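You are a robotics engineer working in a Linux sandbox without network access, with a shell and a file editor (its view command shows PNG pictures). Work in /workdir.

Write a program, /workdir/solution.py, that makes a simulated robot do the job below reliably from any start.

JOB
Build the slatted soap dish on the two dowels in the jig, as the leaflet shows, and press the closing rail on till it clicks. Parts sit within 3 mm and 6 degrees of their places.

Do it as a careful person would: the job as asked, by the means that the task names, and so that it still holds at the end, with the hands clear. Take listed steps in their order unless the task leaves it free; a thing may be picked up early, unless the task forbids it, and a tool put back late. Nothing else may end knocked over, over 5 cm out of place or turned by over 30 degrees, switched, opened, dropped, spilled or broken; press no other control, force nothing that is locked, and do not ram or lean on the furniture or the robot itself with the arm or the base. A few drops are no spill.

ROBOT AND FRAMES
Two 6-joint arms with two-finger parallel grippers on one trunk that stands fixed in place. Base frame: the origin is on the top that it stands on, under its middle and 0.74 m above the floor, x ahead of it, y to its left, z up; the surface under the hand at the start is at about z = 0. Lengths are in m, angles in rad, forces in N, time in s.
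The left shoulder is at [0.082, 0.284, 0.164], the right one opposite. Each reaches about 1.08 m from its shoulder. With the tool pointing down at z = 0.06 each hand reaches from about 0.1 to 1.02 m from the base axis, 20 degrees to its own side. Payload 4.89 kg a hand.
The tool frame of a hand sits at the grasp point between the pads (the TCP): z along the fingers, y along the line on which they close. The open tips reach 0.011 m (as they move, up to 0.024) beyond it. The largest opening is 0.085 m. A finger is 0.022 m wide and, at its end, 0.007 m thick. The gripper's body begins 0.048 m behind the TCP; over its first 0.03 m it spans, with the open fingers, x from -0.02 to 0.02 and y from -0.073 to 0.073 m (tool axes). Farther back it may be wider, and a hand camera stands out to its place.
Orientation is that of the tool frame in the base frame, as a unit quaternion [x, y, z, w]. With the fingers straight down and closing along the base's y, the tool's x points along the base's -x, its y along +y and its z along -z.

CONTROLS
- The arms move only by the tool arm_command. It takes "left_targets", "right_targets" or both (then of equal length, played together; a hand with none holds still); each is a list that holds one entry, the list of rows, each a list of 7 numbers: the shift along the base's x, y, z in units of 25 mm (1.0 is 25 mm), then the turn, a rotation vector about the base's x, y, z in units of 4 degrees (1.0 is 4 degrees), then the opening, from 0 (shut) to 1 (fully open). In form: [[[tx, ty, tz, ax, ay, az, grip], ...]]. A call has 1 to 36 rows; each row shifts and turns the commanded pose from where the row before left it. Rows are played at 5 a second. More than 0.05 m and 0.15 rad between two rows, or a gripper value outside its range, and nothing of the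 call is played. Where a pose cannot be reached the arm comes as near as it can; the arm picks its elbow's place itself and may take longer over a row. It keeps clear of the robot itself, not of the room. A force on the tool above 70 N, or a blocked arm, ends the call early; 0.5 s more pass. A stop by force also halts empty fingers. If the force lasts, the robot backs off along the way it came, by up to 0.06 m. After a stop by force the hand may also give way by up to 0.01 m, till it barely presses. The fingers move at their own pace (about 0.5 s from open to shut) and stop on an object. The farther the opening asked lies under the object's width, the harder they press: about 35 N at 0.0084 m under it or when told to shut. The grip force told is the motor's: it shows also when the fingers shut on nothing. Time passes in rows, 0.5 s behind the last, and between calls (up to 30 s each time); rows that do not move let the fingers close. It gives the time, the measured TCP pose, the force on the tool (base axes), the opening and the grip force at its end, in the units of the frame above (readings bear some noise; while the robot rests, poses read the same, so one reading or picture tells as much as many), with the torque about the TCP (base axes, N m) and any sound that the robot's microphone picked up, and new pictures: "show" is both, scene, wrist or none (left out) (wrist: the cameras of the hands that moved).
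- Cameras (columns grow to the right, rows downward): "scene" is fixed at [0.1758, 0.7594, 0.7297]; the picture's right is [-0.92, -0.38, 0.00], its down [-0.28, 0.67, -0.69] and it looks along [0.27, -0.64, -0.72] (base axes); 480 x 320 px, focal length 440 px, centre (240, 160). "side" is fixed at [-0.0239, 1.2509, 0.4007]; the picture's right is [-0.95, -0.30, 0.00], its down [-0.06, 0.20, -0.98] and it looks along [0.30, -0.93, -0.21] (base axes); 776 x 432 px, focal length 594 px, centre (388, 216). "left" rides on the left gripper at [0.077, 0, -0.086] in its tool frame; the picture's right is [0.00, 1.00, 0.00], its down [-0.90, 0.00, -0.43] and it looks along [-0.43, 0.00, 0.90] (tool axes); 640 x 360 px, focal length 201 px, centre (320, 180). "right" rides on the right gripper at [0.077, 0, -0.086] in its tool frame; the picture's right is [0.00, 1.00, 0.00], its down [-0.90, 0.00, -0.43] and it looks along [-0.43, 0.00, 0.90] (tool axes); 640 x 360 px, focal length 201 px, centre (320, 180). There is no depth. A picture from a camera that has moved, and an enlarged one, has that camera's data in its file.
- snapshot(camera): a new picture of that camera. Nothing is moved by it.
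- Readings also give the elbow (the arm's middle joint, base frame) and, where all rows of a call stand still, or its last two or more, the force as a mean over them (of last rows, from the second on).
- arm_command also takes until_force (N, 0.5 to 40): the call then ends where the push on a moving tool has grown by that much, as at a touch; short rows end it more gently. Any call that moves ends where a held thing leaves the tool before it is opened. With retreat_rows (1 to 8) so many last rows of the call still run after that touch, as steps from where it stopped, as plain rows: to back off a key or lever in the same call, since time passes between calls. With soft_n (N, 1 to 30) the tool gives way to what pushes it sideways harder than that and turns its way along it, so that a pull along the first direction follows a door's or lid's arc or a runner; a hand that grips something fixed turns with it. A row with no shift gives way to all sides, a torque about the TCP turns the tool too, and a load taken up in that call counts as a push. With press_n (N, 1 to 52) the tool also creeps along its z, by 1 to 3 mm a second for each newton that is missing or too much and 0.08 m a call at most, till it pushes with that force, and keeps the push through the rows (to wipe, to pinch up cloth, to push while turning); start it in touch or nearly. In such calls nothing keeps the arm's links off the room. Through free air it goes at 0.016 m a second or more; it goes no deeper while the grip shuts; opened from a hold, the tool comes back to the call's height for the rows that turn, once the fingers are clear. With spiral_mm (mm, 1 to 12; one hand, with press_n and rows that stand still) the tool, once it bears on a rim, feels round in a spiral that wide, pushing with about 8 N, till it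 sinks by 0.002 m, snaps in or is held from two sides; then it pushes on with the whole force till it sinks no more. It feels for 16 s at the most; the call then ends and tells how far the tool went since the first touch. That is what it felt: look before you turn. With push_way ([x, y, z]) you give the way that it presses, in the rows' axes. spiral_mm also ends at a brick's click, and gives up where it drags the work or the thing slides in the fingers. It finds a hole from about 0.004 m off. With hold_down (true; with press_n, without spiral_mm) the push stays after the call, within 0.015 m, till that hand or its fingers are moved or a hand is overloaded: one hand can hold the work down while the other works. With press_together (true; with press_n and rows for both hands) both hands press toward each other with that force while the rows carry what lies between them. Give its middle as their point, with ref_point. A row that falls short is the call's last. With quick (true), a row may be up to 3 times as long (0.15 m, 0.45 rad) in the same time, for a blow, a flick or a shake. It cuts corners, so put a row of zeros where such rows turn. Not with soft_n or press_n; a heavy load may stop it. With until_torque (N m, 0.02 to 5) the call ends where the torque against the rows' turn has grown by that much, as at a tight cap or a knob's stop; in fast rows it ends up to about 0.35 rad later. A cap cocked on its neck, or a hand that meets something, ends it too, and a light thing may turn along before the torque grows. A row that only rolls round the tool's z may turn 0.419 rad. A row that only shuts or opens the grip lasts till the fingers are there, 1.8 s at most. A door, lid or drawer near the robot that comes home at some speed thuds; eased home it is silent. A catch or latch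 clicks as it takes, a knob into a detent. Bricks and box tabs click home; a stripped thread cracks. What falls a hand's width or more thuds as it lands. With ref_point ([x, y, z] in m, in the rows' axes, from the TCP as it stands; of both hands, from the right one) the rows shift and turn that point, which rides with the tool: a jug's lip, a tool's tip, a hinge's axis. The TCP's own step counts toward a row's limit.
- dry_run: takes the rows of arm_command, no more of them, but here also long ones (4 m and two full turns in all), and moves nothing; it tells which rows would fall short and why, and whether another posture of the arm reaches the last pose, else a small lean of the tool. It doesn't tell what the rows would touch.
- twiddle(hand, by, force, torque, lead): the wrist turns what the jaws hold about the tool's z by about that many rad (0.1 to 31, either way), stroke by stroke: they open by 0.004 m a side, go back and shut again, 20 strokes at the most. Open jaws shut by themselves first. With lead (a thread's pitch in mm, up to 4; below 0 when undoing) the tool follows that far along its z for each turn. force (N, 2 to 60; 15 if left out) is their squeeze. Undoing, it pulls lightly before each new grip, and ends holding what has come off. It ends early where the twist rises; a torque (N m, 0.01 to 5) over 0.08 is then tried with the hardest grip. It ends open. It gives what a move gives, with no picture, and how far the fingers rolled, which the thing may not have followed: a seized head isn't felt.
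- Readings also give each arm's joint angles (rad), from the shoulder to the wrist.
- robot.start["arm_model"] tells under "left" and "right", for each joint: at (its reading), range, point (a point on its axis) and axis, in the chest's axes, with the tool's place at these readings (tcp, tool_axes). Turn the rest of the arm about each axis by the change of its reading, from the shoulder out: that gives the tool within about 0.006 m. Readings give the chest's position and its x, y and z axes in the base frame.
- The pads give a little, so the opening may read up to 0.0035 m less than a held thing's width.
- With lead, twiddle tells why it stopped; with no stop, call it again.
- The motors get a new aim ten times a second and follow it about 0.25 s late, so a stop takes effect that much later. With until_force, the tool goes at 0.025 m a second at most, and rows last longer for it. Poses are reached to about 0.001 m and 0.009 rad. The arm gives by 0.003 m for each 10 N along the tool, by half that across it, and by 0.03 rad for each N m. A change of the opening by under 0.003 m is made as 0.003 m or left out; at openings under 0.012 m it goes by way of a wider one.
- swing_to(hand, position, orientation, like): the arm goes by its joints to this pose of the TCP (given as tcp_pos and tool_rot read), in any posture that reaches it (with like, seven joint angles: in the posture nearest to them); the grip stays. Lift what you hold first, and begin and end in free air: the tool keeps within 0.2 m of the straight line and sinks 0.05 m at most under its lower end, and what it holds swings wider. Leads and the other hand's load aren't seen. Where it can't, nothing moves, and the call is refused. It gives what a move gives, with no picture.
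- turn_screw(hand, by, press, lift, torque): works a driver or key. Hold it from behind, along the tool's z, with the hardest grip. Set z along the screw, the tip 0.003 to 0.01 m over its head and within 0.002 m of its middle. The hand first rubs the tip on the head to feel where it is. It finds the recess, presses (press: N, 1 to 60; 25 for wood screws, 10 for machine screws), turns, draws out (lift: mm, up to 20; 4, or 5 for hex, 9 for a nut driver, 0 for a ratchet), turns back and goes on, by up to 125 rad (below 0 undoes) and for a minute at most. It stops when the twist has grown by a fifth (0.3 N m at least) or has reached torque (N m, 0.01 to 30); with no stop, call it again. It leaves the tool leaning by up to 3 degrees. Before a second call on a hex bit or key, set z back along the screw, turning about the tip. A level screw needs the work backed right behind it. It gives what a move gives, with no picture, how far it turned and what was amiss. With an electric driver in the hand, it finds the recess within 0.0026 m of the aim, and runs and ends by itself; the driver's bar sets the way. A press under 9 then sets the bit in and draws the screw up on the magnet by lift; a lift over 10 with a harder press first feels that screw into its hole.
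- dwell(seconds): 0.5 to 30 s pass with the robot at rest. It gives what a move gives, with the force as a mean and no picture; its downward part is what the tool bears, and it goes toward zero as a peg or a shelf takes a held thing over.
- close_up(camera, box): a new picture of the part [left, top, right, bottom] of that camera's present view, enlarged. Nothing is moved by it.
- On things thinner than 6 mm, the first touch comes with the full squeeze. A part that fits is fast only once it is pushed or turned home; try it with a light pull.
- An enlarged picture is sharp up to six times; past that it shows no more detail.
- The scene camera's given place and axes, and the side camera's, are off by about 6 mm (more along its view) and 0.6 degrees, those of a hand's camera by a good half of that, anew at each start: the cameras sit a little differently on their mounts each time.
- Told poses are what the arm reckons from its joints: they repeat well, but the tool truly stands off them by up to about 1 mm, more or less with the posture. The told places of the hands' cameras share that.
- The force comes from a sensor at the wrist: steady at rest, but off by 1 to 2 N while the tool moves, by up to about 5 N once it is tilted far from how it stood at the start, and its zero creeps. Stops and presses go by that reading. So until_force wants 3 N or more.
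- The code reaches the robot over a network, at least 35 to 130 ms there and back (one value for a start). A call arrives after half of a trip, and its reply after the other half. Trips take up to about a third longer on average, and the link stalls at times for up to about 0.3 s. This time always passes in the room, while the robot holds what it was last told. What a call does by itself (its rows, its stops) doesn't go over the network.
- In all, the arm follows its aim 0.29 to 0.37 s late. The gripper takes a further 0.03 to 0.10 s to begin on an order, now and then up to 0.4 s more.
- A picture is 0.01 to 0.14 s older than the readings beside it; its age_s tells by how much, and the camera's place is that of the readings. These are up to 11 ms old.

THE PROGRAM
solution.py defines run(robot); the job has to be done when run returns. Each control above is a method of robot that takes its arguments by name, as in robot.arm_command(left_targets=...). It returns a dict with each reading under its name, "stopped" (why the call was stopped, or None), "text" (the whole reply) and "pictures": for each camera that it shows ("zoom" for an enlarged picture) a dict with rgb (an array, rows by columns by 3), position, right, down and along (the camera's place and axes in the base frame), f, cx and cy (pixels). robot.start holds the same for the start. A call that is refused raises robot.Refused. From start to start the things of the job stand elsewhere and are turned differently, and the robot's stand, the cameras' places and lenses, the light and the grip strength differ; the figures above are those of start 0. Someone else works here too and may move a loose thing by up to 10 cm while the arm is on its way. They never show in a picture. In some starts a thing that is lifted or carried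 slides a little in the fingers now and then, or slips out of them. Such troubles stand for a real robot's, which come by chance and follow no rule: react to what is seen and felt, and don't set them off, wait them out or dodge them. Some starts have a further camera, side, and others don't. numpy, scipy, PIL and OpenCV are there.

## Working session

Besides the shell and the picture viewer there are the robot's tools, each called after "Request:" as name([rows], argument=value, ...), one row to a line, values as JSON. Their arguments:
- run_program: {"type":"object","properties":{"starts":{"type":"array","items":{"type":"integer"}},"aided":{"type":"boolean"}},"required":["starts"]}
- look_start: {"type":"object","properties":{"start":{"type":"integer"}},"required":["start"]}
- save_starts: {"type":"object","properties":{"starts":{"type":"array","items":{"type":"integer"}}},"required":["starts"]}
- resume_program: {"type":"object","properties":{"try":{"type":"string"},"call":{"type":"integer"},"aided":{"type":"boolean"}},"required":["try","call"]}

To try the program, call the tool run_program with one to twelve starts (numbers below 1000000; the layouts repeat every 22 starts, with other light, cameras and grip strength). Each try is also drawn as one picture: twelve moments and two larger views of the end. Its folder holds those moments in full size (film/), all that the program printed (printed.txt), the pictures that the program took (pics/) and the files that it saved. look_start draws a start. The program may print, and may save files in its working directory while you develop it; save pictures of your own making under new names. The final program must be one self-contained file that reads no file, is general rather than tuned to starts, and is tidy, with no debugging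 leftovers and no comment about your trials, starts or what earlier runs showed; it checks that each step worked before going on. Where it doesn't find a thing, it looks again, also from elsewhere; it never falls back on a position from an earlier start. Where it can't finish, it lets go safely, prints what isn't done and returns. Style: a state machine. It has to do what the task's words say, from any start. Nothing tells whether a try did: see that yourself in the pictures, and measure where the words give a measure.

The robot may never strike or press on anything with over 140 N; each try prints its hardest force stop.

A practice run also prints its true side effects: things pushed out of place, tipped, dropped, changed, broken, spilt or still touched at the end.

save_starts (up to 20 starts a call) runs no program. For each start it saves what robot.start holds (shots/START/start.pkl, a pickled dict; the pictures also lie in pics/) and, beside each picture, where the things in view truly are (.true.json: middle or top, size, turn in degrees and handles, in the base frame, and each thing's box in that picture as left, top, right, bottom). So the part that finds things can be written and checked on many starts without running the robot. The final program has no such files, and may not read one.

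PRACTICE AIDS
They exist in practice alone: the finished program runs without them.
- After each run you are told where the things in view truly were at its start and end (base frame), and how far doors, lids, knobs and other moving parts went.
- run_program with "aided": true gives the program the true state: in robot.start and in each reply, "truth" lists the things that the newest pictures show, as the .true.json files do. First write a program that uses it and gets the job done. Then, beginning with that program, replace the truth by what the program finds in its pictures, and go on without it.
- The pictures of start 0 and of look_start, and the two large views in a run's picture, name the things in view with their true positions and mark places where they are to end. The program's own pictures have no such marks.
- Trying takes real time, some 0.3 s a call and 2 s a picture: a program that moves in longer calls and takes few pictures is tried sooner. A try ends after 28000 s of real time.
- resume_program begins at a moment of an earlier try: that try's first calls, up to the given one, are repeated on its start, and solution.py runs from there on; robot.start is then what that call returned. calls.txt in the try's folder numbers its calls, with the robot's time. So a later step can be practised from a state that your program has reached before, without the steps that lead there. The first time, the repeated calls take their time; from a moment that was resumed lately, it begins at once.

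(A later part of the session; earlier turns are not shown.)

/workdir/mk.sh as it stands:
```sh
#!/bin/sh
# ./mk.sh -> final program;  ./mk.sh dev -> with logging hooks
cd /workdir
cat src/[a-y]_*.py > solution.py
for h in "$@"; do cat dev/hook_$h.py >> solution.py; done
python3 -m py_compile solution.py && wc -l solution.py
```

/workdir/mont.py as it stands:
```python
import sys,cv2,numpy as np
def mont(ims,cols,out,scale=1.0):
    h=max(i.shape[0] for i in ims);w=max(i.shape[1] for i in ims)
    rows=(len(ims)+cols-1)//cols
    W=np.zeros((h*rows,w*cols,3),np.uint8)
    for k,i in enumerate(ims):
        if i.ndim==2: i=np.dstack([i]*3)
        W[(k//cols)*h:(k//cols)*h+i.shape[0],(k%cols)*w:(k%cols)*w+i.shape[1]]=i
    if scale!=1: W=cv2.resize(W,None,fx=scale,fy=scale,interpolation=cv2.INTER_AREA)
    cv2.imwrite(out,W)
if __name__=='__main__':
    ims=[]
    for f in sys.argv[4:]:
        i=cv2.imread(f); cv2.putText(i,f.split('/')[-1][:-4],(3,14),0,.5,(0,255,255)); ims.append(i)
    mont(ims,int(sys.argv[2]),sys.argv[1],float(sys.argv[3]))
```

```bash
cd /workdir; head -c 29000 src/g_build.py
```

```text
# ---------------------------------------------------------------- the job

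class State(Enum):
    MAKE_ROOM = auto()
    SURVEY = auto()
    MEASURE_JIG = auto()
    SEARCH_JIG = auto()
    CHOOSE = auto()
    APPROACH = auto()
    TIP_OVER = auto()
    PICK_UP = auto()
    SET_DOWN = auto()
    AIM = auto()
    THREAD = auto()
    INSPECT = auto()
    PRESS = auto()
    RECOVER = auto()
    FINISH = auto()
    DONE = auto()


SURVEY_POSES = [Pose(np.array([0.335, 0.12, 0.31]), 0.0, 0.58), Pose(np.array([0.38, 0.12, 0.32]), 0.0, 0.28),
                Pose(np.array([0.43, 0.12, 0.33]), 0.0, -0.06)]
SURVEY_FRAMES = [(40, 15, 360, 195), (280, 15, 600, 195)]
SURVEY_SHIFTS = [(0, 0, 0), (0, -0.13, -0.02), (0.03, 0.13, -0.02), (0.02, -0.3, 0.03), (0.1, 0.05, 0.1)]
# Views of the jig (degrees): the hand's yaw and pitch, and the slant of the line of sight.
JIG_VIEWS = [(90, 0, 8), (0, 30, -5), (0, -15, 38), (0, 0, 20),
             (-45, 10, 10), (-150, 0, 12), (-90, 25, -12), (-90, 0, 8)]
# Where a part is tried on the dowels, about the place where it is thought to fit.
SEARCH_SHIFTS = [np.zeros(3)] + [0.0013 * heading(np.radians(way)) for way in (0, 180, 90, 270, 45, 225, 135, 315)]
CRAMP_COST = (np.inf, 3, 1, 0.3, 0)
RING_TINT = 0.22
MAX_ATTEMPTS = 16


class Builder:
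    """Picks up the parts in the leaflet's order with the left hand and threads them onto the dowels."""

    def __init__(self, robot):
        self.robot = robot
        self.hand = Hand(robot, "left")
        self.room = Room()
        self.parts = []
        self.jig = None
        self.jig_measured = False
        self.step = 0
        self.pressed = False
        self.attempts = 0
        self.surveys = 0
        self.tried = []
        self.grasp = None
        self.held = None
        self.held_width = 0.0
        self.way_out = []

    def run(self):
        state = State.MAKE_ROOM
        while state is not State.DONE:
            try:
                state = getattr(self, state.name.lower())()
            except (Setback, self.robot.Refused) as setback:
                print(f"{state.name.lower()}, part {self.step + 1}: {setback}")
                self.attempts += 1
                state = State.DONE if state is State.FINISH else State.RECOVER

    # What is to be built.

    @property
    def kind(self):
        return LEAFLET_ORDER[self.step]

    @property
    def seat(self):
        return self.seat_of(self.step)

    def seat_of(self, step):
        """The part of a step where it belongs."""
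        kind, (layer, place) = LEAFLET_ORDER[step], divmod(step, 3)
        below = layer * (SIZE["ring"][2] + SIZE["slat"][2]) + (SIZE["ring"][2] if kind != "ring" else 0.0)
        along = (-DOWEL_OFFSET, DOWEL_OFFSET, 0.0)[place]
        return Body(kind, self.jig.place([along, 0.0, below + SIZE[kind][2] / 2]), self.jig.rot)

    @property
    def rings(self):
        """The places of the present layer's two rings."""
        return [self.seat_of(self.step // 3 * 3 + place) for place in (0, 1)]

    def fixtures(self):
        return jig_solids(self.jig, self.rings[0].bottom)

    def seated_pose(self):
        """The pose of the tool that puts the held part in its place."""
        seat = self.seat
        pose = Pose(seat.pos)
        if seat.kind != "ring":
            pose.yaw = seat.yaw
            pose.yaw += wrap(seat.yaw - replace(self.held, rot=pose.rot @ self.held.rot).yaw, 0.0, np.pi)
        return pose.shifted(-pose.rot @ self.held.pos)

    # What lies on the table.

    def furnish_without(self, part):
        self.room.furnish(self.fixtures() + [other.corners() for other in self.parts if other is not part])

    def forget(self, part):
        self.parts = [other for other in self.parts if other is not part]

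    def is_on_jig(self, part):
        return np.all(np.abs((part.pos - self.jig.pos) @ self.jig.rot)[:2] < np.array(JIG_SIZE[:2]) / 2)

    # The hand.

    def is_holding(self):
        return self.held is not None and self.hand.width > self.held_width - 0.003

    def shape(self):
        """Points on the hand and on what it holds, in the tool frame."""
        points = hand_shape(round(self.hand.width, 3))
        if self.held is None:
            return points
        return np.vstack([points, self.held.place(block(*box(SIZE[self.held.kind])[[0, -1]]))])

    def way_to(self, goal):
        return self.room.way(self.hand.pose, goal, self.shape())

    def travel(self, goal):
        self.hand.move(*self.way_to(goal))

    def leave_table(self):
        """Goes back up to travel height the way the hand came down."""
        way, self.way_out = self.way_out, []
        if way:
            self.hand.move(*way)
        elif self.hand.pos[2] < TRAVEL_Z - 0.005:
            self.hand.move(self.hand.pose.at_height(TRAVEL_Z))

    def let_go(self):
        self.hand.set_opening(self.grasp.opening)
        self.held = None

    def see_held(self, reaches):
        """Fits the held part in a new picture, starting from where it is thought to sit in the fingers."""
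        hand = self.hand
        view = hand.look(hand.into_base_frame(self.held).corners(), 0.008)
        part = hand.into_base_frame(self.held)

        def between_pads(points):
            return np.abs((points - hand.pos) @ hand.rot[:, 1] - self.held.pos[1]) < 0.0062

        def trace(view, body, reach):
            return trace_part(view, body, reach, between_pads if part.kind == "ring" else None)

        freedom = ON_TABLE[:2] if part.kind == "ring" else UPRIGHT
        return hand.into_tool_frame(fit(part, [view], trace, freedom, reaches))

    # The states.

    def make_room(self):
        """Puts the right hand out of the way."""
        other = Hand(self.robot, "right")
        other.move(other.pose.at_height(0.38), Pose(np.array([0.35, -0.7, 0.38]), -0.8))
        return State.SURVEY

    def survey(self):
        """Looks the table over for the parts that are still needed, from elsewhere each time one is missing."""
        if self.surveys >= len(SURVEY_SHIFTS):
            print(f"no {self.kind if self.jig_measured else 'jig'} can be found or reached")
            return State.FINISH
        self.surveys += 1
        views = []
        for pose in SURVEY_POSES:
            self.travel(pose.shifted(SURVEY_SHIFTS[self.surveys - 1]))
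            views += [self.hand.picture(frame) for frame in SURVEY_FRAMES]
        tables = [bare_table(view) for view in views]
        if not self.jig_measured:
            self.jig = most_borne_out([jig for view, table in zip(views, tables) for jig in find_jigs(view, table)])
            if self.jig is None:
                return State.SURVEY
        parts = [part for view, table in zip(views, tables) for part in find_parts(view, table, self.room.was_clear)]
        self.parts = [part for part in distinct(parts) if not self.is_on_jig(part)]
        self.room.note(views, tables, self.fixtures() + [part.corners() for part in self.parts])
        self.furnish_without(None)
        if not self.jig_measured:
            return State.MEASURE_JIG
        found = sum(part.kind == self.kind for part in self.parts)
        return State.SEARCH_JIG if found < LEAFLET_ORDER[self.step:].count(self.kind) else State.CHOOSE

    def measure_jig(self):
        """Views the jig from several sides, which gives both its pose and how the camera sits on the hand."""
        hand, jig = self.hand, self.jig
        views = []
        for yaw, pitch, slant in np.radians(JIG_VIEWS):
            pose = Pose(jig.pos + 0.04 * UP, yaw, pitch)
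            pose = pose.shifted(0.2 * (np.cos(slant) * UP - np.sin(slant) * heading(yaw)) - pose.rot @ CAMERA_AT)
            pose = pose.at_height(max(pose.pos[2], TRAVEL_Z))
            if self.room.clearance(pose.place(self.shape())):
                self.travel(pose)
                views.append(hand.look(jig.place(frame_corners()), 0.006))
        mount, jig = calibrate(views, jig)
        if jig.support < 0.7:
            raise Setback("the views of the jig do not agree")
        jig.pos[2] = BASE_TOP
        hand.mount, self.jig, self.jig_measured = mount, jig, True
        return State.CHOOSE

    def search_jig(self):
        """Looks straight down on the jig for a part that has fallen onto it."""
        strays = []
        for along in (-0.05, 0.05):
            pose = Pose(self.jig.place([along, 0.0, 0.25]), 0.0, 0.44)
            self.travel(pose.shifted(-pose.rot @ CAMERA_AT))
            view = self.hand.look(self.jig.place(box(JIG_SIZE)), 0.02 if self.kind == "ring" else 0.09)
            strays += find_strays(view, self.kind, self.jig, self.fixtures()[0])
        self.parts = distinct(self.parts + strays)
        return State.CHOOSE

    def choose(self):
        """Finds the easiest grasp on any part of the kind that comes next."""
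        if self.attempts > MAX_ATTEMPTS:
            return State.FINISH
        start = self.hand.pose
        options = []
        for part in (part for part in self.parts if part.kind == self.kind):
            self.furnish_without(part)
            tried = [old for old in self.tried if np.linalg.norm(old.part.pos - part.pos) < 0.015]
            for grasp in grasps_on(part):
                pose = grasp.pose
                cost = CRAMP_COST[self.room.clearance(pose.place(hand_shape(grasp.opening)))] + grasp.awkwardness
                cost += 3 * (1 - part.support) + 0.2 * abs(pose.yaw - start.yaw)
                cost += 2 * np.linalg.norm(part.pos - self.jig.pos) - 10 * (part.top > JIG_SIZE[2] and part.is_flat)
                cost += sum(2 + 3 * (abs(wrap(old.yaw - grasp.yaw)) < 0.5 and old.pitch == grasp.pitch) for old in tried)
                options.append((cost, grasp))
        for grasp in cheapest(options):
            gate, *way = way_in(grasp.pose)
            if self.hand.can_reach([*self.way_to(gate), *way, grasp.pose]):
                self.grasp = grasp
                self.tried.append(grasp)
                self.attempts += 1
                return State.APPROACH
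        return State.SURVEY

    def approach(self):
        """Goes to the part and looks whether it still lies there."""
        hand, grasp = self.hand, self.grasp
        gate, *way = way_in(grasp.pose)
        hand.opening = grasp.opening
        self.travel(gate)
        if way:
            self.way_out = [gate]
            hand.move(*way)
        part = identify(hand.look(grasp.part.corners(), 0.025), grasp.part)
        if part is None or part.support < 0.6:
            raise Setback(f"the {self.kind} is not where it was seen")
        self.forget(grasp.part)
        self.parts.append(part)
        self.grasp = grasp.following(part)
        if part.is_flat == grasp.part.is_flat and abs(self.grasp.yaw - grasp.yaw) < 0.15:
            stands_free = self.room.clearance(grasp.pose.place(hand_shape(0.05))) > 2 and not grasp.pitch
            return State.TIP_OVER if part.kind != "ring" and not part.is_flat and stands_free else State.PICK_UP
        self.tried.pop()
        self.leave_table()
        return State.CHOOSE

    def tip_over(self):
        """Pushes a bar that stands on its edge over onto its face."""
        hand, part = self.hand, self.grasp.part
        pose = self.grasp.pose.at_height(part.top - 0.005 + TIP_REACH)
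        hand.move(pose.shifted(0.015 * UP))
        if hand.feel(pose.pos - hand.pos, 6):
            raise Setback("the fingers met something on their way down")
        hand.feel(0.02 * pose.rot[:, 1], 6, 0.003)
        self.forget(part)
        self.parts.append(resting(part.kind, part.pos + sum(SIZE[part.kind][1:]) / 2 * pose.rot[:, 1], part.yaw))
        self.leave_table()
        return State.CHOOSE

    def pick_up(self):
        """Takes the part, checks its width and sees how it sits in the fingers."""
        hand, grasp = self.hand, self.grasp
        pose = grasp.pose
        self.way_out = way_in(pose)[::-1]
        hand.move(pose.shifted((grasp.part.top - grasp.part.bottom + 0.010) * UP))
        if hand.feel(pose.pos - hand.pos, 6) and (grasp.is_square or hand.pos[2] > pose.pos[2] + 0.003):
            raise Setback("the fingers met something on their way down")
        hand.set_opening(0.0)
        if not (grasp.width - 0.0035 if grasp.is_square else 0.005) < hand.width < grasp.width + 0.002:
            hand.set_opening(max(grasp.opening, hand.width + 0.008))
            raise Setback(f"the fingers did not close on the {self.kind}")
        self.forget(grasp.part)
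        self.held, self.held_width = hand.into_tool_frame(grasp.part), hand.width
        self.held.pos[1] = 0.0
        if grasp.is_square:
            self.held = self.see_held((0.004, 0.002, 0.001, 0.0005))
            if self.held.support < 0.5:
                self.let_go()
                raise Setback(f"the {self.kind} does not sit squarely in the fingers")
        self.leave_table()
        self.surveys = 0
        return State.AIM if grasp.is_square else State.SET_DOWN

    def free_spot(self, pitch):
        """A pose in which the held part lies on the open table; where it was taken if there is no other."""
        start, shape = self.hand.pose, self.shape()
        self.furnish_without(None)
        spots = GRID[::10, ::10][self.room.clear[::10, ::10]]
        spots = spots[(np.linalg.norm(spots - ARM_BASE[:2], axis=1) > 0.31) & (np.linalg.norm(spots, axis=1) > 0.2)
                      & (np.linalg.norm(spots - self.jig.pos[:2], axis=1) < 0.3)]
        options = []
        for yaw in start.yaw + np.array([0, -0.6, 0.6, -1.2, 1.2]):
            turned = Pose(np.zeros(3), yaw, pitch)
            points, middle = turned.place(shape), turned.place(self.held.pos)
            for spot in spots:
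                pose = turned.shifted([*(spot - middle[:2]), -points[:, 2].min()])
                cost = CRAMP_COST[self.room.clearance(points + pose.pos)]
                options.append((cost + 4 * np.linalg.norm(pose.pos - start.pos) + 0.3 * abs(yaw - start.yaw), pose))
        for pose in cheapest(options):
            if is_within_range(pose) and self.hand.can_reach([*self.way_to(pose.at_height(TRAVEL_Z + 0.01)), pose]):
                return pose
        return self.grasp.pose

    def set_down(self):
        """Lays the held part on a free spot, from where it can be taken squarely; a ring is turned upright."""
        hand, grasp = self.hand, self.grasp
        pose = self.free_spot(grasp.pitch or (1.0 if self.kind == "ring" and not grasp.part.is_flat else 0.0))
        above = pose.at_height(TRAVEL_Z + 0.01)
        self.travel(above)
        self.way_out = [above]
        hand.move(pose.shifted(0.025 * UP))
        hand.feel(pose.pos - hand.pos, 4, 0.003)
        part = hand.into_base_frame(self.held)
        self.let_go()
        self.parts.append(resting(part.kind, part.pos, part.yaw))
        self.leave_table()
        return State.CHOOSE

    def aim(self):
        """Carries the part to just beside the dowels and looks how it now sits in the fingers."""
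        pose = self.seated_pose().at_height(TRAVEL_Z)
        side = np.sign(self.hand.pos[0] - pose.pos[0])
        for aside in (0.012, 0.05) if self.kind == "ring" else (0.05 * side, -0.05 * side):
            self.travel(pose.shifted([aside, 0, 0]))
            if not self.is_holding():
                raise Setback(f"the {self.kind} has slipped out")
            seen = self.see_held((0.003, 0.002, 0.001, 0.0005))
            if seen.support > 0.6:
                break
        if seen.support < 0.5 or np.linalg.norm(seen.pos - self.held.pos) > (0.0006 if self.kind == "ring" else 0.003):
            print(f"the {self.kind} has slid in the fingers")
            return State.SET_DOWN
        self.held = seen
        return State.THREAD

    def thread(self):
        """Feels the part onto the dowels, carries it down as far as the hand can go and lets go."""
        hand = self.hand
        seated, axis = self.seated_pose(), self.jig.rot[:, 2]
        touching = seated.shifted((DOWEL_TOP - self.seat.bottom) * axis)
        hand.move(touching.at_height(TRAVEL_Z))
        for shift in SEARCH_SHIFTS:
            hand.settle(touching.pos + 0.005 * axis + shift, touching.rot)
            met = hand.feel((touching.pos[2] - 0.005 - hand.pos[2]) * axis, 3.5, 0.0005)
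            if not met or hand.pos[2] < touching.pos[2] - 0.003:
                break
            hand.move(hand.pose.shifted(0.005 * axis))
        else:
            raise Setback(f"the {self.kind} does not go onto the dowels")
        if self.kind != "rail":
            lowest = max(seated.pos[2], DOWEL_TOP - PALM + 0.004 if self.kind == "ring" else 0.0)
            hand.feel((lowest - hand.pos[2]) * axis, 8)
        self.let_go()
        self.leave_table()
        return State.INSPECT

    def inspect(self):
        """Looks whether the part is in its place: a ring shows there, a bar hides the two rings under it."""
        hand, seat = self.hand, self.seat
        pose = Pose(seat.pos, 0.0 if self.kind == "ring" else seat.yaw).at_height(TRAVEL_Z)
        if np.linalg.norm(pose.pos - hand.pos) > 0.015 or abs(pose.yaw - hand.pose.yaw) > 0.2:
            self.travel(pose)
        view = hand.look(seat.corners(), 0.02)
        if self.kind == "ring":
            is_there = 0.03 < tint_at(view, seat) < RING_TINT
        else:
            is_there = all(tint_at(view, ring) > RING_TINT for ring in self.rings)
        if not is_there:
            print(f"the {self.kind} is not on the dowels")
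            return State.SURVEY
        if self.kind == "rail":
            return State.PRESS
        self.step, self.attempts, self.tried = self.step + 1, 0, []
        return State.CHOOSE

    def press(self):
        """Presses the closing rail on with the shut fingertips till it clicks, and checks how high it then stands."""
        hand, seat = self.hand, self.seat
        home = seat.top + TIP_REACH
        above = Pose(seat.pos, seat.yaw).at_height(home + 0.02)
        hand.move(above)
        hand.set_opening(0.0)
        if not hand.feel(-0.023 * UP, 5, 0.002):
            raise Setback("the fingertips find no rail on the dowels")
        for force in (25, 38, 50):
            hand.play([hand.row()] * 10, press_n=force)
            self.pressed = hand.heard_click and hand.pos[2] < home + 0.0025
            if self.pressed:
                break
        hand.move(above)
        return State.FINISH

    def recover(self):
        """Gets the hand up and empty after a setback."""
        hand = self.hand
        if self.attempts > MAX_ATTEMPTS + 3:
            return State.FINISH
        hand.set_opening(hand.opening)
        if self.is_holding():
            self.leave_table()
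            return State.SET_DOWN
        self.held = None
        hand.set_opening(max(hand.opening, 0.03))
        is_at_seat = self.jig_measured and np.linalg.norm((hand.pos - self.seat.pos)[:2]) < 0.02
        self.leave_table()
        return State.INSPECT if is_at_seat else State.SURVEY

    def finish(self):
        """Tells what is not done, and leaves the hands empty and clear."""
        hand = self.hand
        if self.pressed:
            print("the soap dish is built")
        else:
            print(f"not done: {', '.join(LEAFLET_ORDER[self.step:])} not fixed on the dowels")
        if self.is_holding():
            hand.feel(-hand.pos[2] * UP, 5)
            self.let_go()
        self.leave_table()
        hand.move(hand.pose.at_height(max(hand.pos[2], 0.25)))
        return State.DONE


def run(robot):
    Builder(robot).run()
```

```bash
cd /workdir; cat dev/hook_dev.py dev/hook_chaos.py dev/load.py dev/t_s.py
```

```text
# ---- dev hooks (not part of the final program)
import builtins, pickle, traceback, time as _time
_LOG = open('log.txt', 'w'); _REC = []
def _log(*a):
    builtins.print(*a, file=_LOG, flush=True)
def print(*a):
    _log('PRINT', *a); builtins.print(*[str(x)[:160] for x in a])
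np.set_printoptions(precision=2, suppress=True, linewidth=200)
def _b(p):
    return None if p is None else '%s %s yaw %.1f tilt %.1f sup %.2f' % (p.kind, np.round(p.pos * 1e3, 2), np.degrees(p.yaw), np.degrees(np.arccos(min(1, abs(p.rot[2, 2])))), p.support)
class _Spy:
    def __init__(s, robot): s._r = robot; s.start = robot.start; s.Refused = robot.Refused; s.n = 0; s.last = robot.start
    def __getattr__(s, name):
        f = getattr(s._r, name)
        def call(**k):
            r = f(**k); s.n += 1
            if name == 'arm_command':
                h = 'left' if 'left_targets' in k else 'right'; s.last = r
                extra = {a: b for a, b in k.items() if a not in (h + '_targets', 'show')}
                t = r['text']; snd = [l for l in t.split('\n') if l.startswith('heard')]
                _log('  #%d t%.1f %s n=%d' % (s.n, r['time'], h[0], len(k[h + '_targets'][0])), extra or '', np.array(r[h + '_tcp_pos']) * 1e3, 'F', r[h + '_force'], 'w', r[h + '_grip_width'], (r['stopped'] or '')[:110], snd or '')
            elif name == 'dry_run':
                if not r['text'].startswith('every'): _log('  #%d dry' % s.n, r['text'][:110].replace('\n', ' '))
            elif name == 'close_up':
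                p = dict(r['pictures']['zoom']); _log('  #%d pic %d' % (s.n, len(_REC)))
                _REC.append(dict(n=s.n, state=_STATE[0], pic=p, box=k['box'], read={a: b for a, b in s.last.items() if a not in ('pictures', 'truth', 'arm_model')}))
            return r
        return call
_STATE = [None]; _T0 = _time.time()
def _wrap_state(name):
    f = getattr(Builder, name)
    def g(self):
        _STATE[0] = (name, self.step, self.held, self.grasp, self.hand.mount, self.jig)
        _log('==', name, 'step', self.step, 'att', self.attempts)
        try:
            return f(self)
        finally:
            if name == 'search_jig': [_log('   ', _b(p), 'bottom %.1f' % (p.bottom * 1e3)) for p in self.parts if np.linalg.norm(p.pos - self.jig.pos) < .15]
            if name == 'survey': _log('   jig', _b(self.jig)); [_log('   ', _b(p)) for p in self.parts]
            if name == 'measure_jig': _log('   jig', _b(self.jig), 'mount', self.hand.mount[:3] * 1e3, np.degrees(self.hand.mount[3:]))
            if name in ('choose', 'approach') and self.grasp: _log('   ', _b(self.grasp.part), 'yaw %.0f pitch %.2f off %.3f' % (np.degrees(self.grasp.pose.yaw), self.grasp.pitch, self.grasp.offset))
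    setattr(Builder, name, g)
for _s in State:
    if _s is not State.DONE: _wrap_state(_s.name.lower())
_see = Builder.see_held
def _see2(self, *a, **k):
    r = _see(self, *a, **k); _log('    held', _b(self.held), '-> seen', _b(r)); return r
Builder.see_held = _see2
_settle = Hand.settle
def _settle2(self, pos, rot):
    _settle(self, pos, rot); _log('    settle err', (pos - self.pos) * 1e3, np.degrees(turn_between(rot, self.rot)))
Hand.settle = _settle2
_tint = tint_at
def tint_at(view, ring):
    t = _tint(view, ring); _log('    TINT %.3f' % t); return t
def run(robot):
    b = Builder(_Spy(robot))
    try:
        b.run()
    except Exception:
        print(traceback.format_exc()[-150:]); _log(traceback.format_exc())
    finally:
        _log('END t', b.hand.reading['time'], 'step', b.step, 'pressed', b.pressed, 'real', round(_time.time() - _T0))
        for r in _REC:
            r['pic']['rgb'] = None
            n, st, held, g, mount, jig = r['state']
            d = lambda x: None if x is None else dict(x.__dict__)
            r['state'] = dict(name=n, step=st, held=d(held), part=d(g.part) if g else None, mount=mount, jig=d(jig))
        pickle.dump(_REC, open('rec.pkl', 'wb'))

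# dev only: staged drops near the jig
_rng = np.random.default_rng()
_aim = Builder.aim
def _aim2(self):
    global _rng
    if not hasattr(self, 'drops'): self.drops = {}; _rng = np.random.default_rng(int(abs(self.robot.start['left_tcp_pos'][1]) * 1e4) + CHAOS_SEED)
    if self.drops.get(self.step, 0) < (1 if self.kind == 'ring' else 2) and _rng.uniform() < CHAOS_P[self.kind]:
        self.drops[self.step] = self.drops.get(self.step, 0) + 1
        pose = self.seated_pose().at_height(TRAVEL_Z)
        pose = pose.shifted([_rng.uniform(-.04, .04), _rng.uniform(-.03, .03), 0])
        if self.kind != 'ring': pose.yaw += _rng.uniform(-.6, .6)
        self.travel(pose)
        self.hand.opening = self.grasp.opening
        self.hand.play([self.hand.row(_rng.normal(size=3) * [.004, .004, 0])] * 2)
        _log('CHAOS drop', self.kind, (pose.pos - self.jig.pos) * 1e3); self.held = None; self.hand.set_opening(0.03)
        raise Setback('staged drop')
    return _aim(self)
Builder.aim = _aim2
CHAOS_SEED = 0; CHAOS_P = dict(ring=.5, slat=.7, rail=.7)
import pickle,glob,time,sys
sys.path.insert(0,'/workdir')
from mont import mont
for _f in sorted(glob.glob('/workdir/src/[a-y]_*.py')): exec(compile(open(_f).read(),_f,'exec'))
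np.set_printoptions(precision=2,suppress=True,linewidth=150)
def recs(run):
    R=pickle.load(open(f'/workdir/runs/{run}/rec.pkl','rb'))
    F=sorted(glob.glob(f'/workdir/runs/{run}/pics/*_zoom.png'),key=lambda f:int(f.split('/')[-1].split('_')[0]))
    for r,f in zip(R,F):
        r['file']=f; st=r['state']
        for k in ('held','part','jig'): st[k]=Body(**st[k]) if st[k] else None
    return R
def view_of(r):
    p=dict(r['pic']); p['rgb']=cv2.imread(r['file'])[...,::-1].copy()
    return View(p,r['state']['mount'])
def hand_of(r):
    class Rb: start=r['read']
    h=Hand(Rb,'left'); h.mount=r['state']['mount']
    p=r['pic']; h.rot=Rotation.from_matrix(np.column_stack([p['right'],p['down'],p['along']])@CAMERA_AXES.T).as_matrix(); h.pos=p['position']-h.rot@CAMERA_AT
    return h
def draw(r,v,bodies=(),edges=None,text=''):
    im=cv2.imread(r['file'])
    for b,c in zip(bodies,[(0,255,0),(255,0,255),(255,255,0)]*20):
        if b is None: continue
        px=v.camera.project(b.corners()); cv2.polylines(im,[np.round(px[hull_of(px)]*16).astype(np.int32)],True,c,1,cv2.LINE_AA,4)
    if edges is not None:
        for f,c in zip(edges.found,edges.clear): cv2.circle(im,tuple(int(x) for x in np.round(f)),1,(0,255,255) if c else (0,0,255),-1)
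    cv2.putText(im,text,(3,14),0,.5,(0,255,255)); return im
exec(open('dev/load.py').read())
run=sys.argv[1]; idx=[int(a) for a in sys.argv[2:]]
R=recs(run)
ims=[draw(R[i],view_of(R[i]),text=str(i)) for i in idx]
mont(ims,2,'/tmp/m.png',1.0)
```

```bash
cd /workdir; for s in 7 8 12 3; do echo "=== $s"; grep -E "PRINT|END|heard|CHAOS|TINT" runs/016_start$s/log.txt | cut -c1-170; done
```

```text
=== 7
  #36 t70.6 l n=2  [309.2 147.2 150.1] F [-0.4, 0.5, -0.2] w 0.0288  ['heard: thud']
CHAOS drop ring [-16.23  38.57 130.  ]
PRINT aim, part 1: staged drop
    TINT 0.094
    TINT 0.071
PRINT pick_up, part 3: the fingers did not close on the slat
CHAOS drop slat [ 20.1   19.96 130.  ]
PRINT aim, part 3: staged drop
CHAOS drop slat [ -1.93   8.46 130.  ]
PRINT aim, part 3: staged drop
    TINT 0.076
PRINT the slat is not on the dowels
    TINT 0.366
    TINT 0.214
PRINT the slat is not on the dowels
    TINT 0.366
    TINT 0.456
    TINT 0.114
  #276 t431.1 l n=2  [295.4 104.3 149.3] F [0.4, -0.2, -0.1] w 0.0292  ['heard: thud']
CHAOS drop ring [-29.32 -15.31 130.  ]
PRINT aim, part 5: staged drop
    TINT 0.086
    TINT 0.367
    TINT 0.454
  #358 t549.1 l n=2  [342.3 174.9 150.8] F [0.3, -0.1, -0.7] w 0.0288  ['heard: thud']
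CHAOS drop ring [ 12.16  54.49 130.  ]
PRINT aim, part 7: staged drop
    TINT 0.117
    TINT 0.107
CHAOS drop slat [ 15.23  12.47 130.  ]
PRINT aim, part 9: staged drop
    TINT 0.104
PRINT the slat is not on the dowels
CHAOS drop slat [-30.38 -20.53 130.  ]
PRINT aim, part 9: staged drop
    TINT 0.350
    TINT 0.466
    TINT 0.111
  #518 t793.5 l n=2  [306.5  81.2 149.9] F [-0.7, -0.4, -0.1] w 0.0296  ['heard: thud']
CHAOS drop ring [-26.16 -34.43 130.  ]
PRINT aim, part 11: staged drop
    TINT 0.093
PRINT no slat can be found or reached
PRINT not done: slat, ring, ring, rail not fixed on the dowels
END t 972.1 step 11 pressed False real 1430
=== 8
    TINT 0.157
CHAOS drop ring [ -5.53 -46.07 130.  ]
PRINT aim, part 2: staged drop
    TINT 0.449
PRINT the ring is not on the dowels
    TINT 0.122
CHAOS drop slat [-18.81  -4.15 130.  ]
PRINT aim, part 3: staged drop
    TINT 0.129
PRINT the slat is not on the dowels
  #121 t202.8 l n=2  [351.2 239.9 150.2] F [0.5, 0.1, -0.1] w 0.0319  ['heard: thud']
CHAOS drop slat [ 34.89  22.63 130.  ]
PRINT aim, part 3: staged drop
    TINT 0.470
    TINT 0.499
PRINT pick_up, part 4: the fingers did not close on the ring
  #209 t322.7 l n=2  [295.7 255.6 149.4] F [0.2, -0.4, 0.0] w 0.0296  ['heard: thud']
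CHAOS drop ring [-33.35  30.82 130.  ]
PRINT aim, part 4: staged drop
    TINT 0.129
CHAOS drop ring [ 18.63 -20.03 130.  ]
PRINT aim, part 5: staged drop
    TINT 0.123
CHAOS drop slat [ -4.19   7.07 130.  ]
PRINT aim, part 6: staged drop
    TINT 0.093
PRINT the slat is not on the dowels
PRINT no slat can be found or reached
PRINT not done: slat, ring, ring, slat, ring, ring, slat, ring, ring, rail not fixed on the dowels
END t 599.2 step 5 pressed False real 873
=== 12
    TINT 0.125
    TINT 0.092
  #71 t118.9 l n=2  [233.2 114.1 149.1] F [0.6, -0.1, -0.2] w 0.032  ['heard: thud']
CHAOS drop slat [-37.56   7.35 130.  ]
PRINT aim, part 3: staged drop
CHAOS drop slat [  1.18  27.14 130.  ]
PRINT aim, part 3: staged drop
    TINT 0.371
    TINT 0.490
    TINT 0.126
PRINT pick_up, part 5: the fingers did not close on the ring
    TINT 0.115
CHAOS drop slat [  4.99  36.31 130.  ]
PRINT aim, part 6: staged drop
PRINT approach, part 6: the slat is not where it was seen
PRINT approach, part 6: the slat is not where it was seen
PRINT approach, part 6: the slat is not where it was seen
PRINT not done: slat, ring, ring, slat, ring, ring, slat, ring, ring, rail not fixed on the dowels
END t 496.6 step 5 pressed False real 715
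=== 3
    TINT 0.120
    TINT 0.090
  #70 t134.1 l n=2  [287.5 189.2 149. ] F [0.5, -0.1, 0.4] w 0.0321  ['heard: thud']
CHAOS drop slat [  9.32  22.28 130.  ]
PRINT aim, part 3: staged drop
  #92 t174.8 l n=2  [247.  171.6 149.7] F [0.5, -0.4, 0.3] w 0.0321  ['heard: thud']
CHAOS drop slat [-32.27   1.62 130.  ]
PRINT aim, part 3: staged drop
PRINT pick_up, part 3: the slat does not sit squarely in the fingers
    TINT 0.373
    TINT 0.464
CHAOS drop ring [-15.92  42.14 130.  ]
PRINT aim, part 4: staged drop
    TINT 0.405
PRINT the ring is not on the dowels
    TINT 0.110
  #206 t372.1 l n=2  [247.8 150.9 149.7] F [0.9, -0.7, 0.6] w 0.0288  ['heard: thud']
CHAOS drop ring [-18.75 -14.21 130.  ]
PRINT aim, part 5: staged drop
    TINT 0.095
PRINT pick_up, part 6: the slat does not sit squarely in the fingers
    TINT 0.392
    TINT 0.481
  #286 t498.4 l n=2  [236.7 194.9 149.8] F [0.3, -0.3, 0.7] w 0.0291  ['heard: thud']
CHAOS drop ring [-34.44  36.54 130.  ]
PRINT aim, part 7: staged drop
    TINT 0.144
  #327 t563.0 l n=2  [255.8 147.6 149.9] F [1.0, -0.8, 0.7] w 0.0288  ['heard: thud']
CHAOS drop ring [-19.47 -27.24 130.  ]
PRINT aim, part 8: staged drop
    TINT 0.110
CHAOS drop slat [-15.92 -15.2  130.  ]
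PRINT aim, part 9: staged drop
CHAOS drop slat [  9.93 -11.75 130.  ]
PRINT aim, part 9: staged drop
    TINT 0.097
PRINT the slat is not on the dowels
    TINT 0.352
    TINT 0.467
PRINT approach, part 10: the ring is not where it was seen
    TINT 0.123
CHAOS drop ring [ -3.24 -66.06 130.  ]
PRINT aim, part 11: staged drop
    TINT 0.093
PRINT no slat can be found or reached
PRINT not done: slat, ring, ring, rail not fixed on the dowels
END t 1004.6 step 11 pressed False real 1463
```

```bash
cd /workdir; ./mk.sh dev
```

```text
1383 solution.py
```

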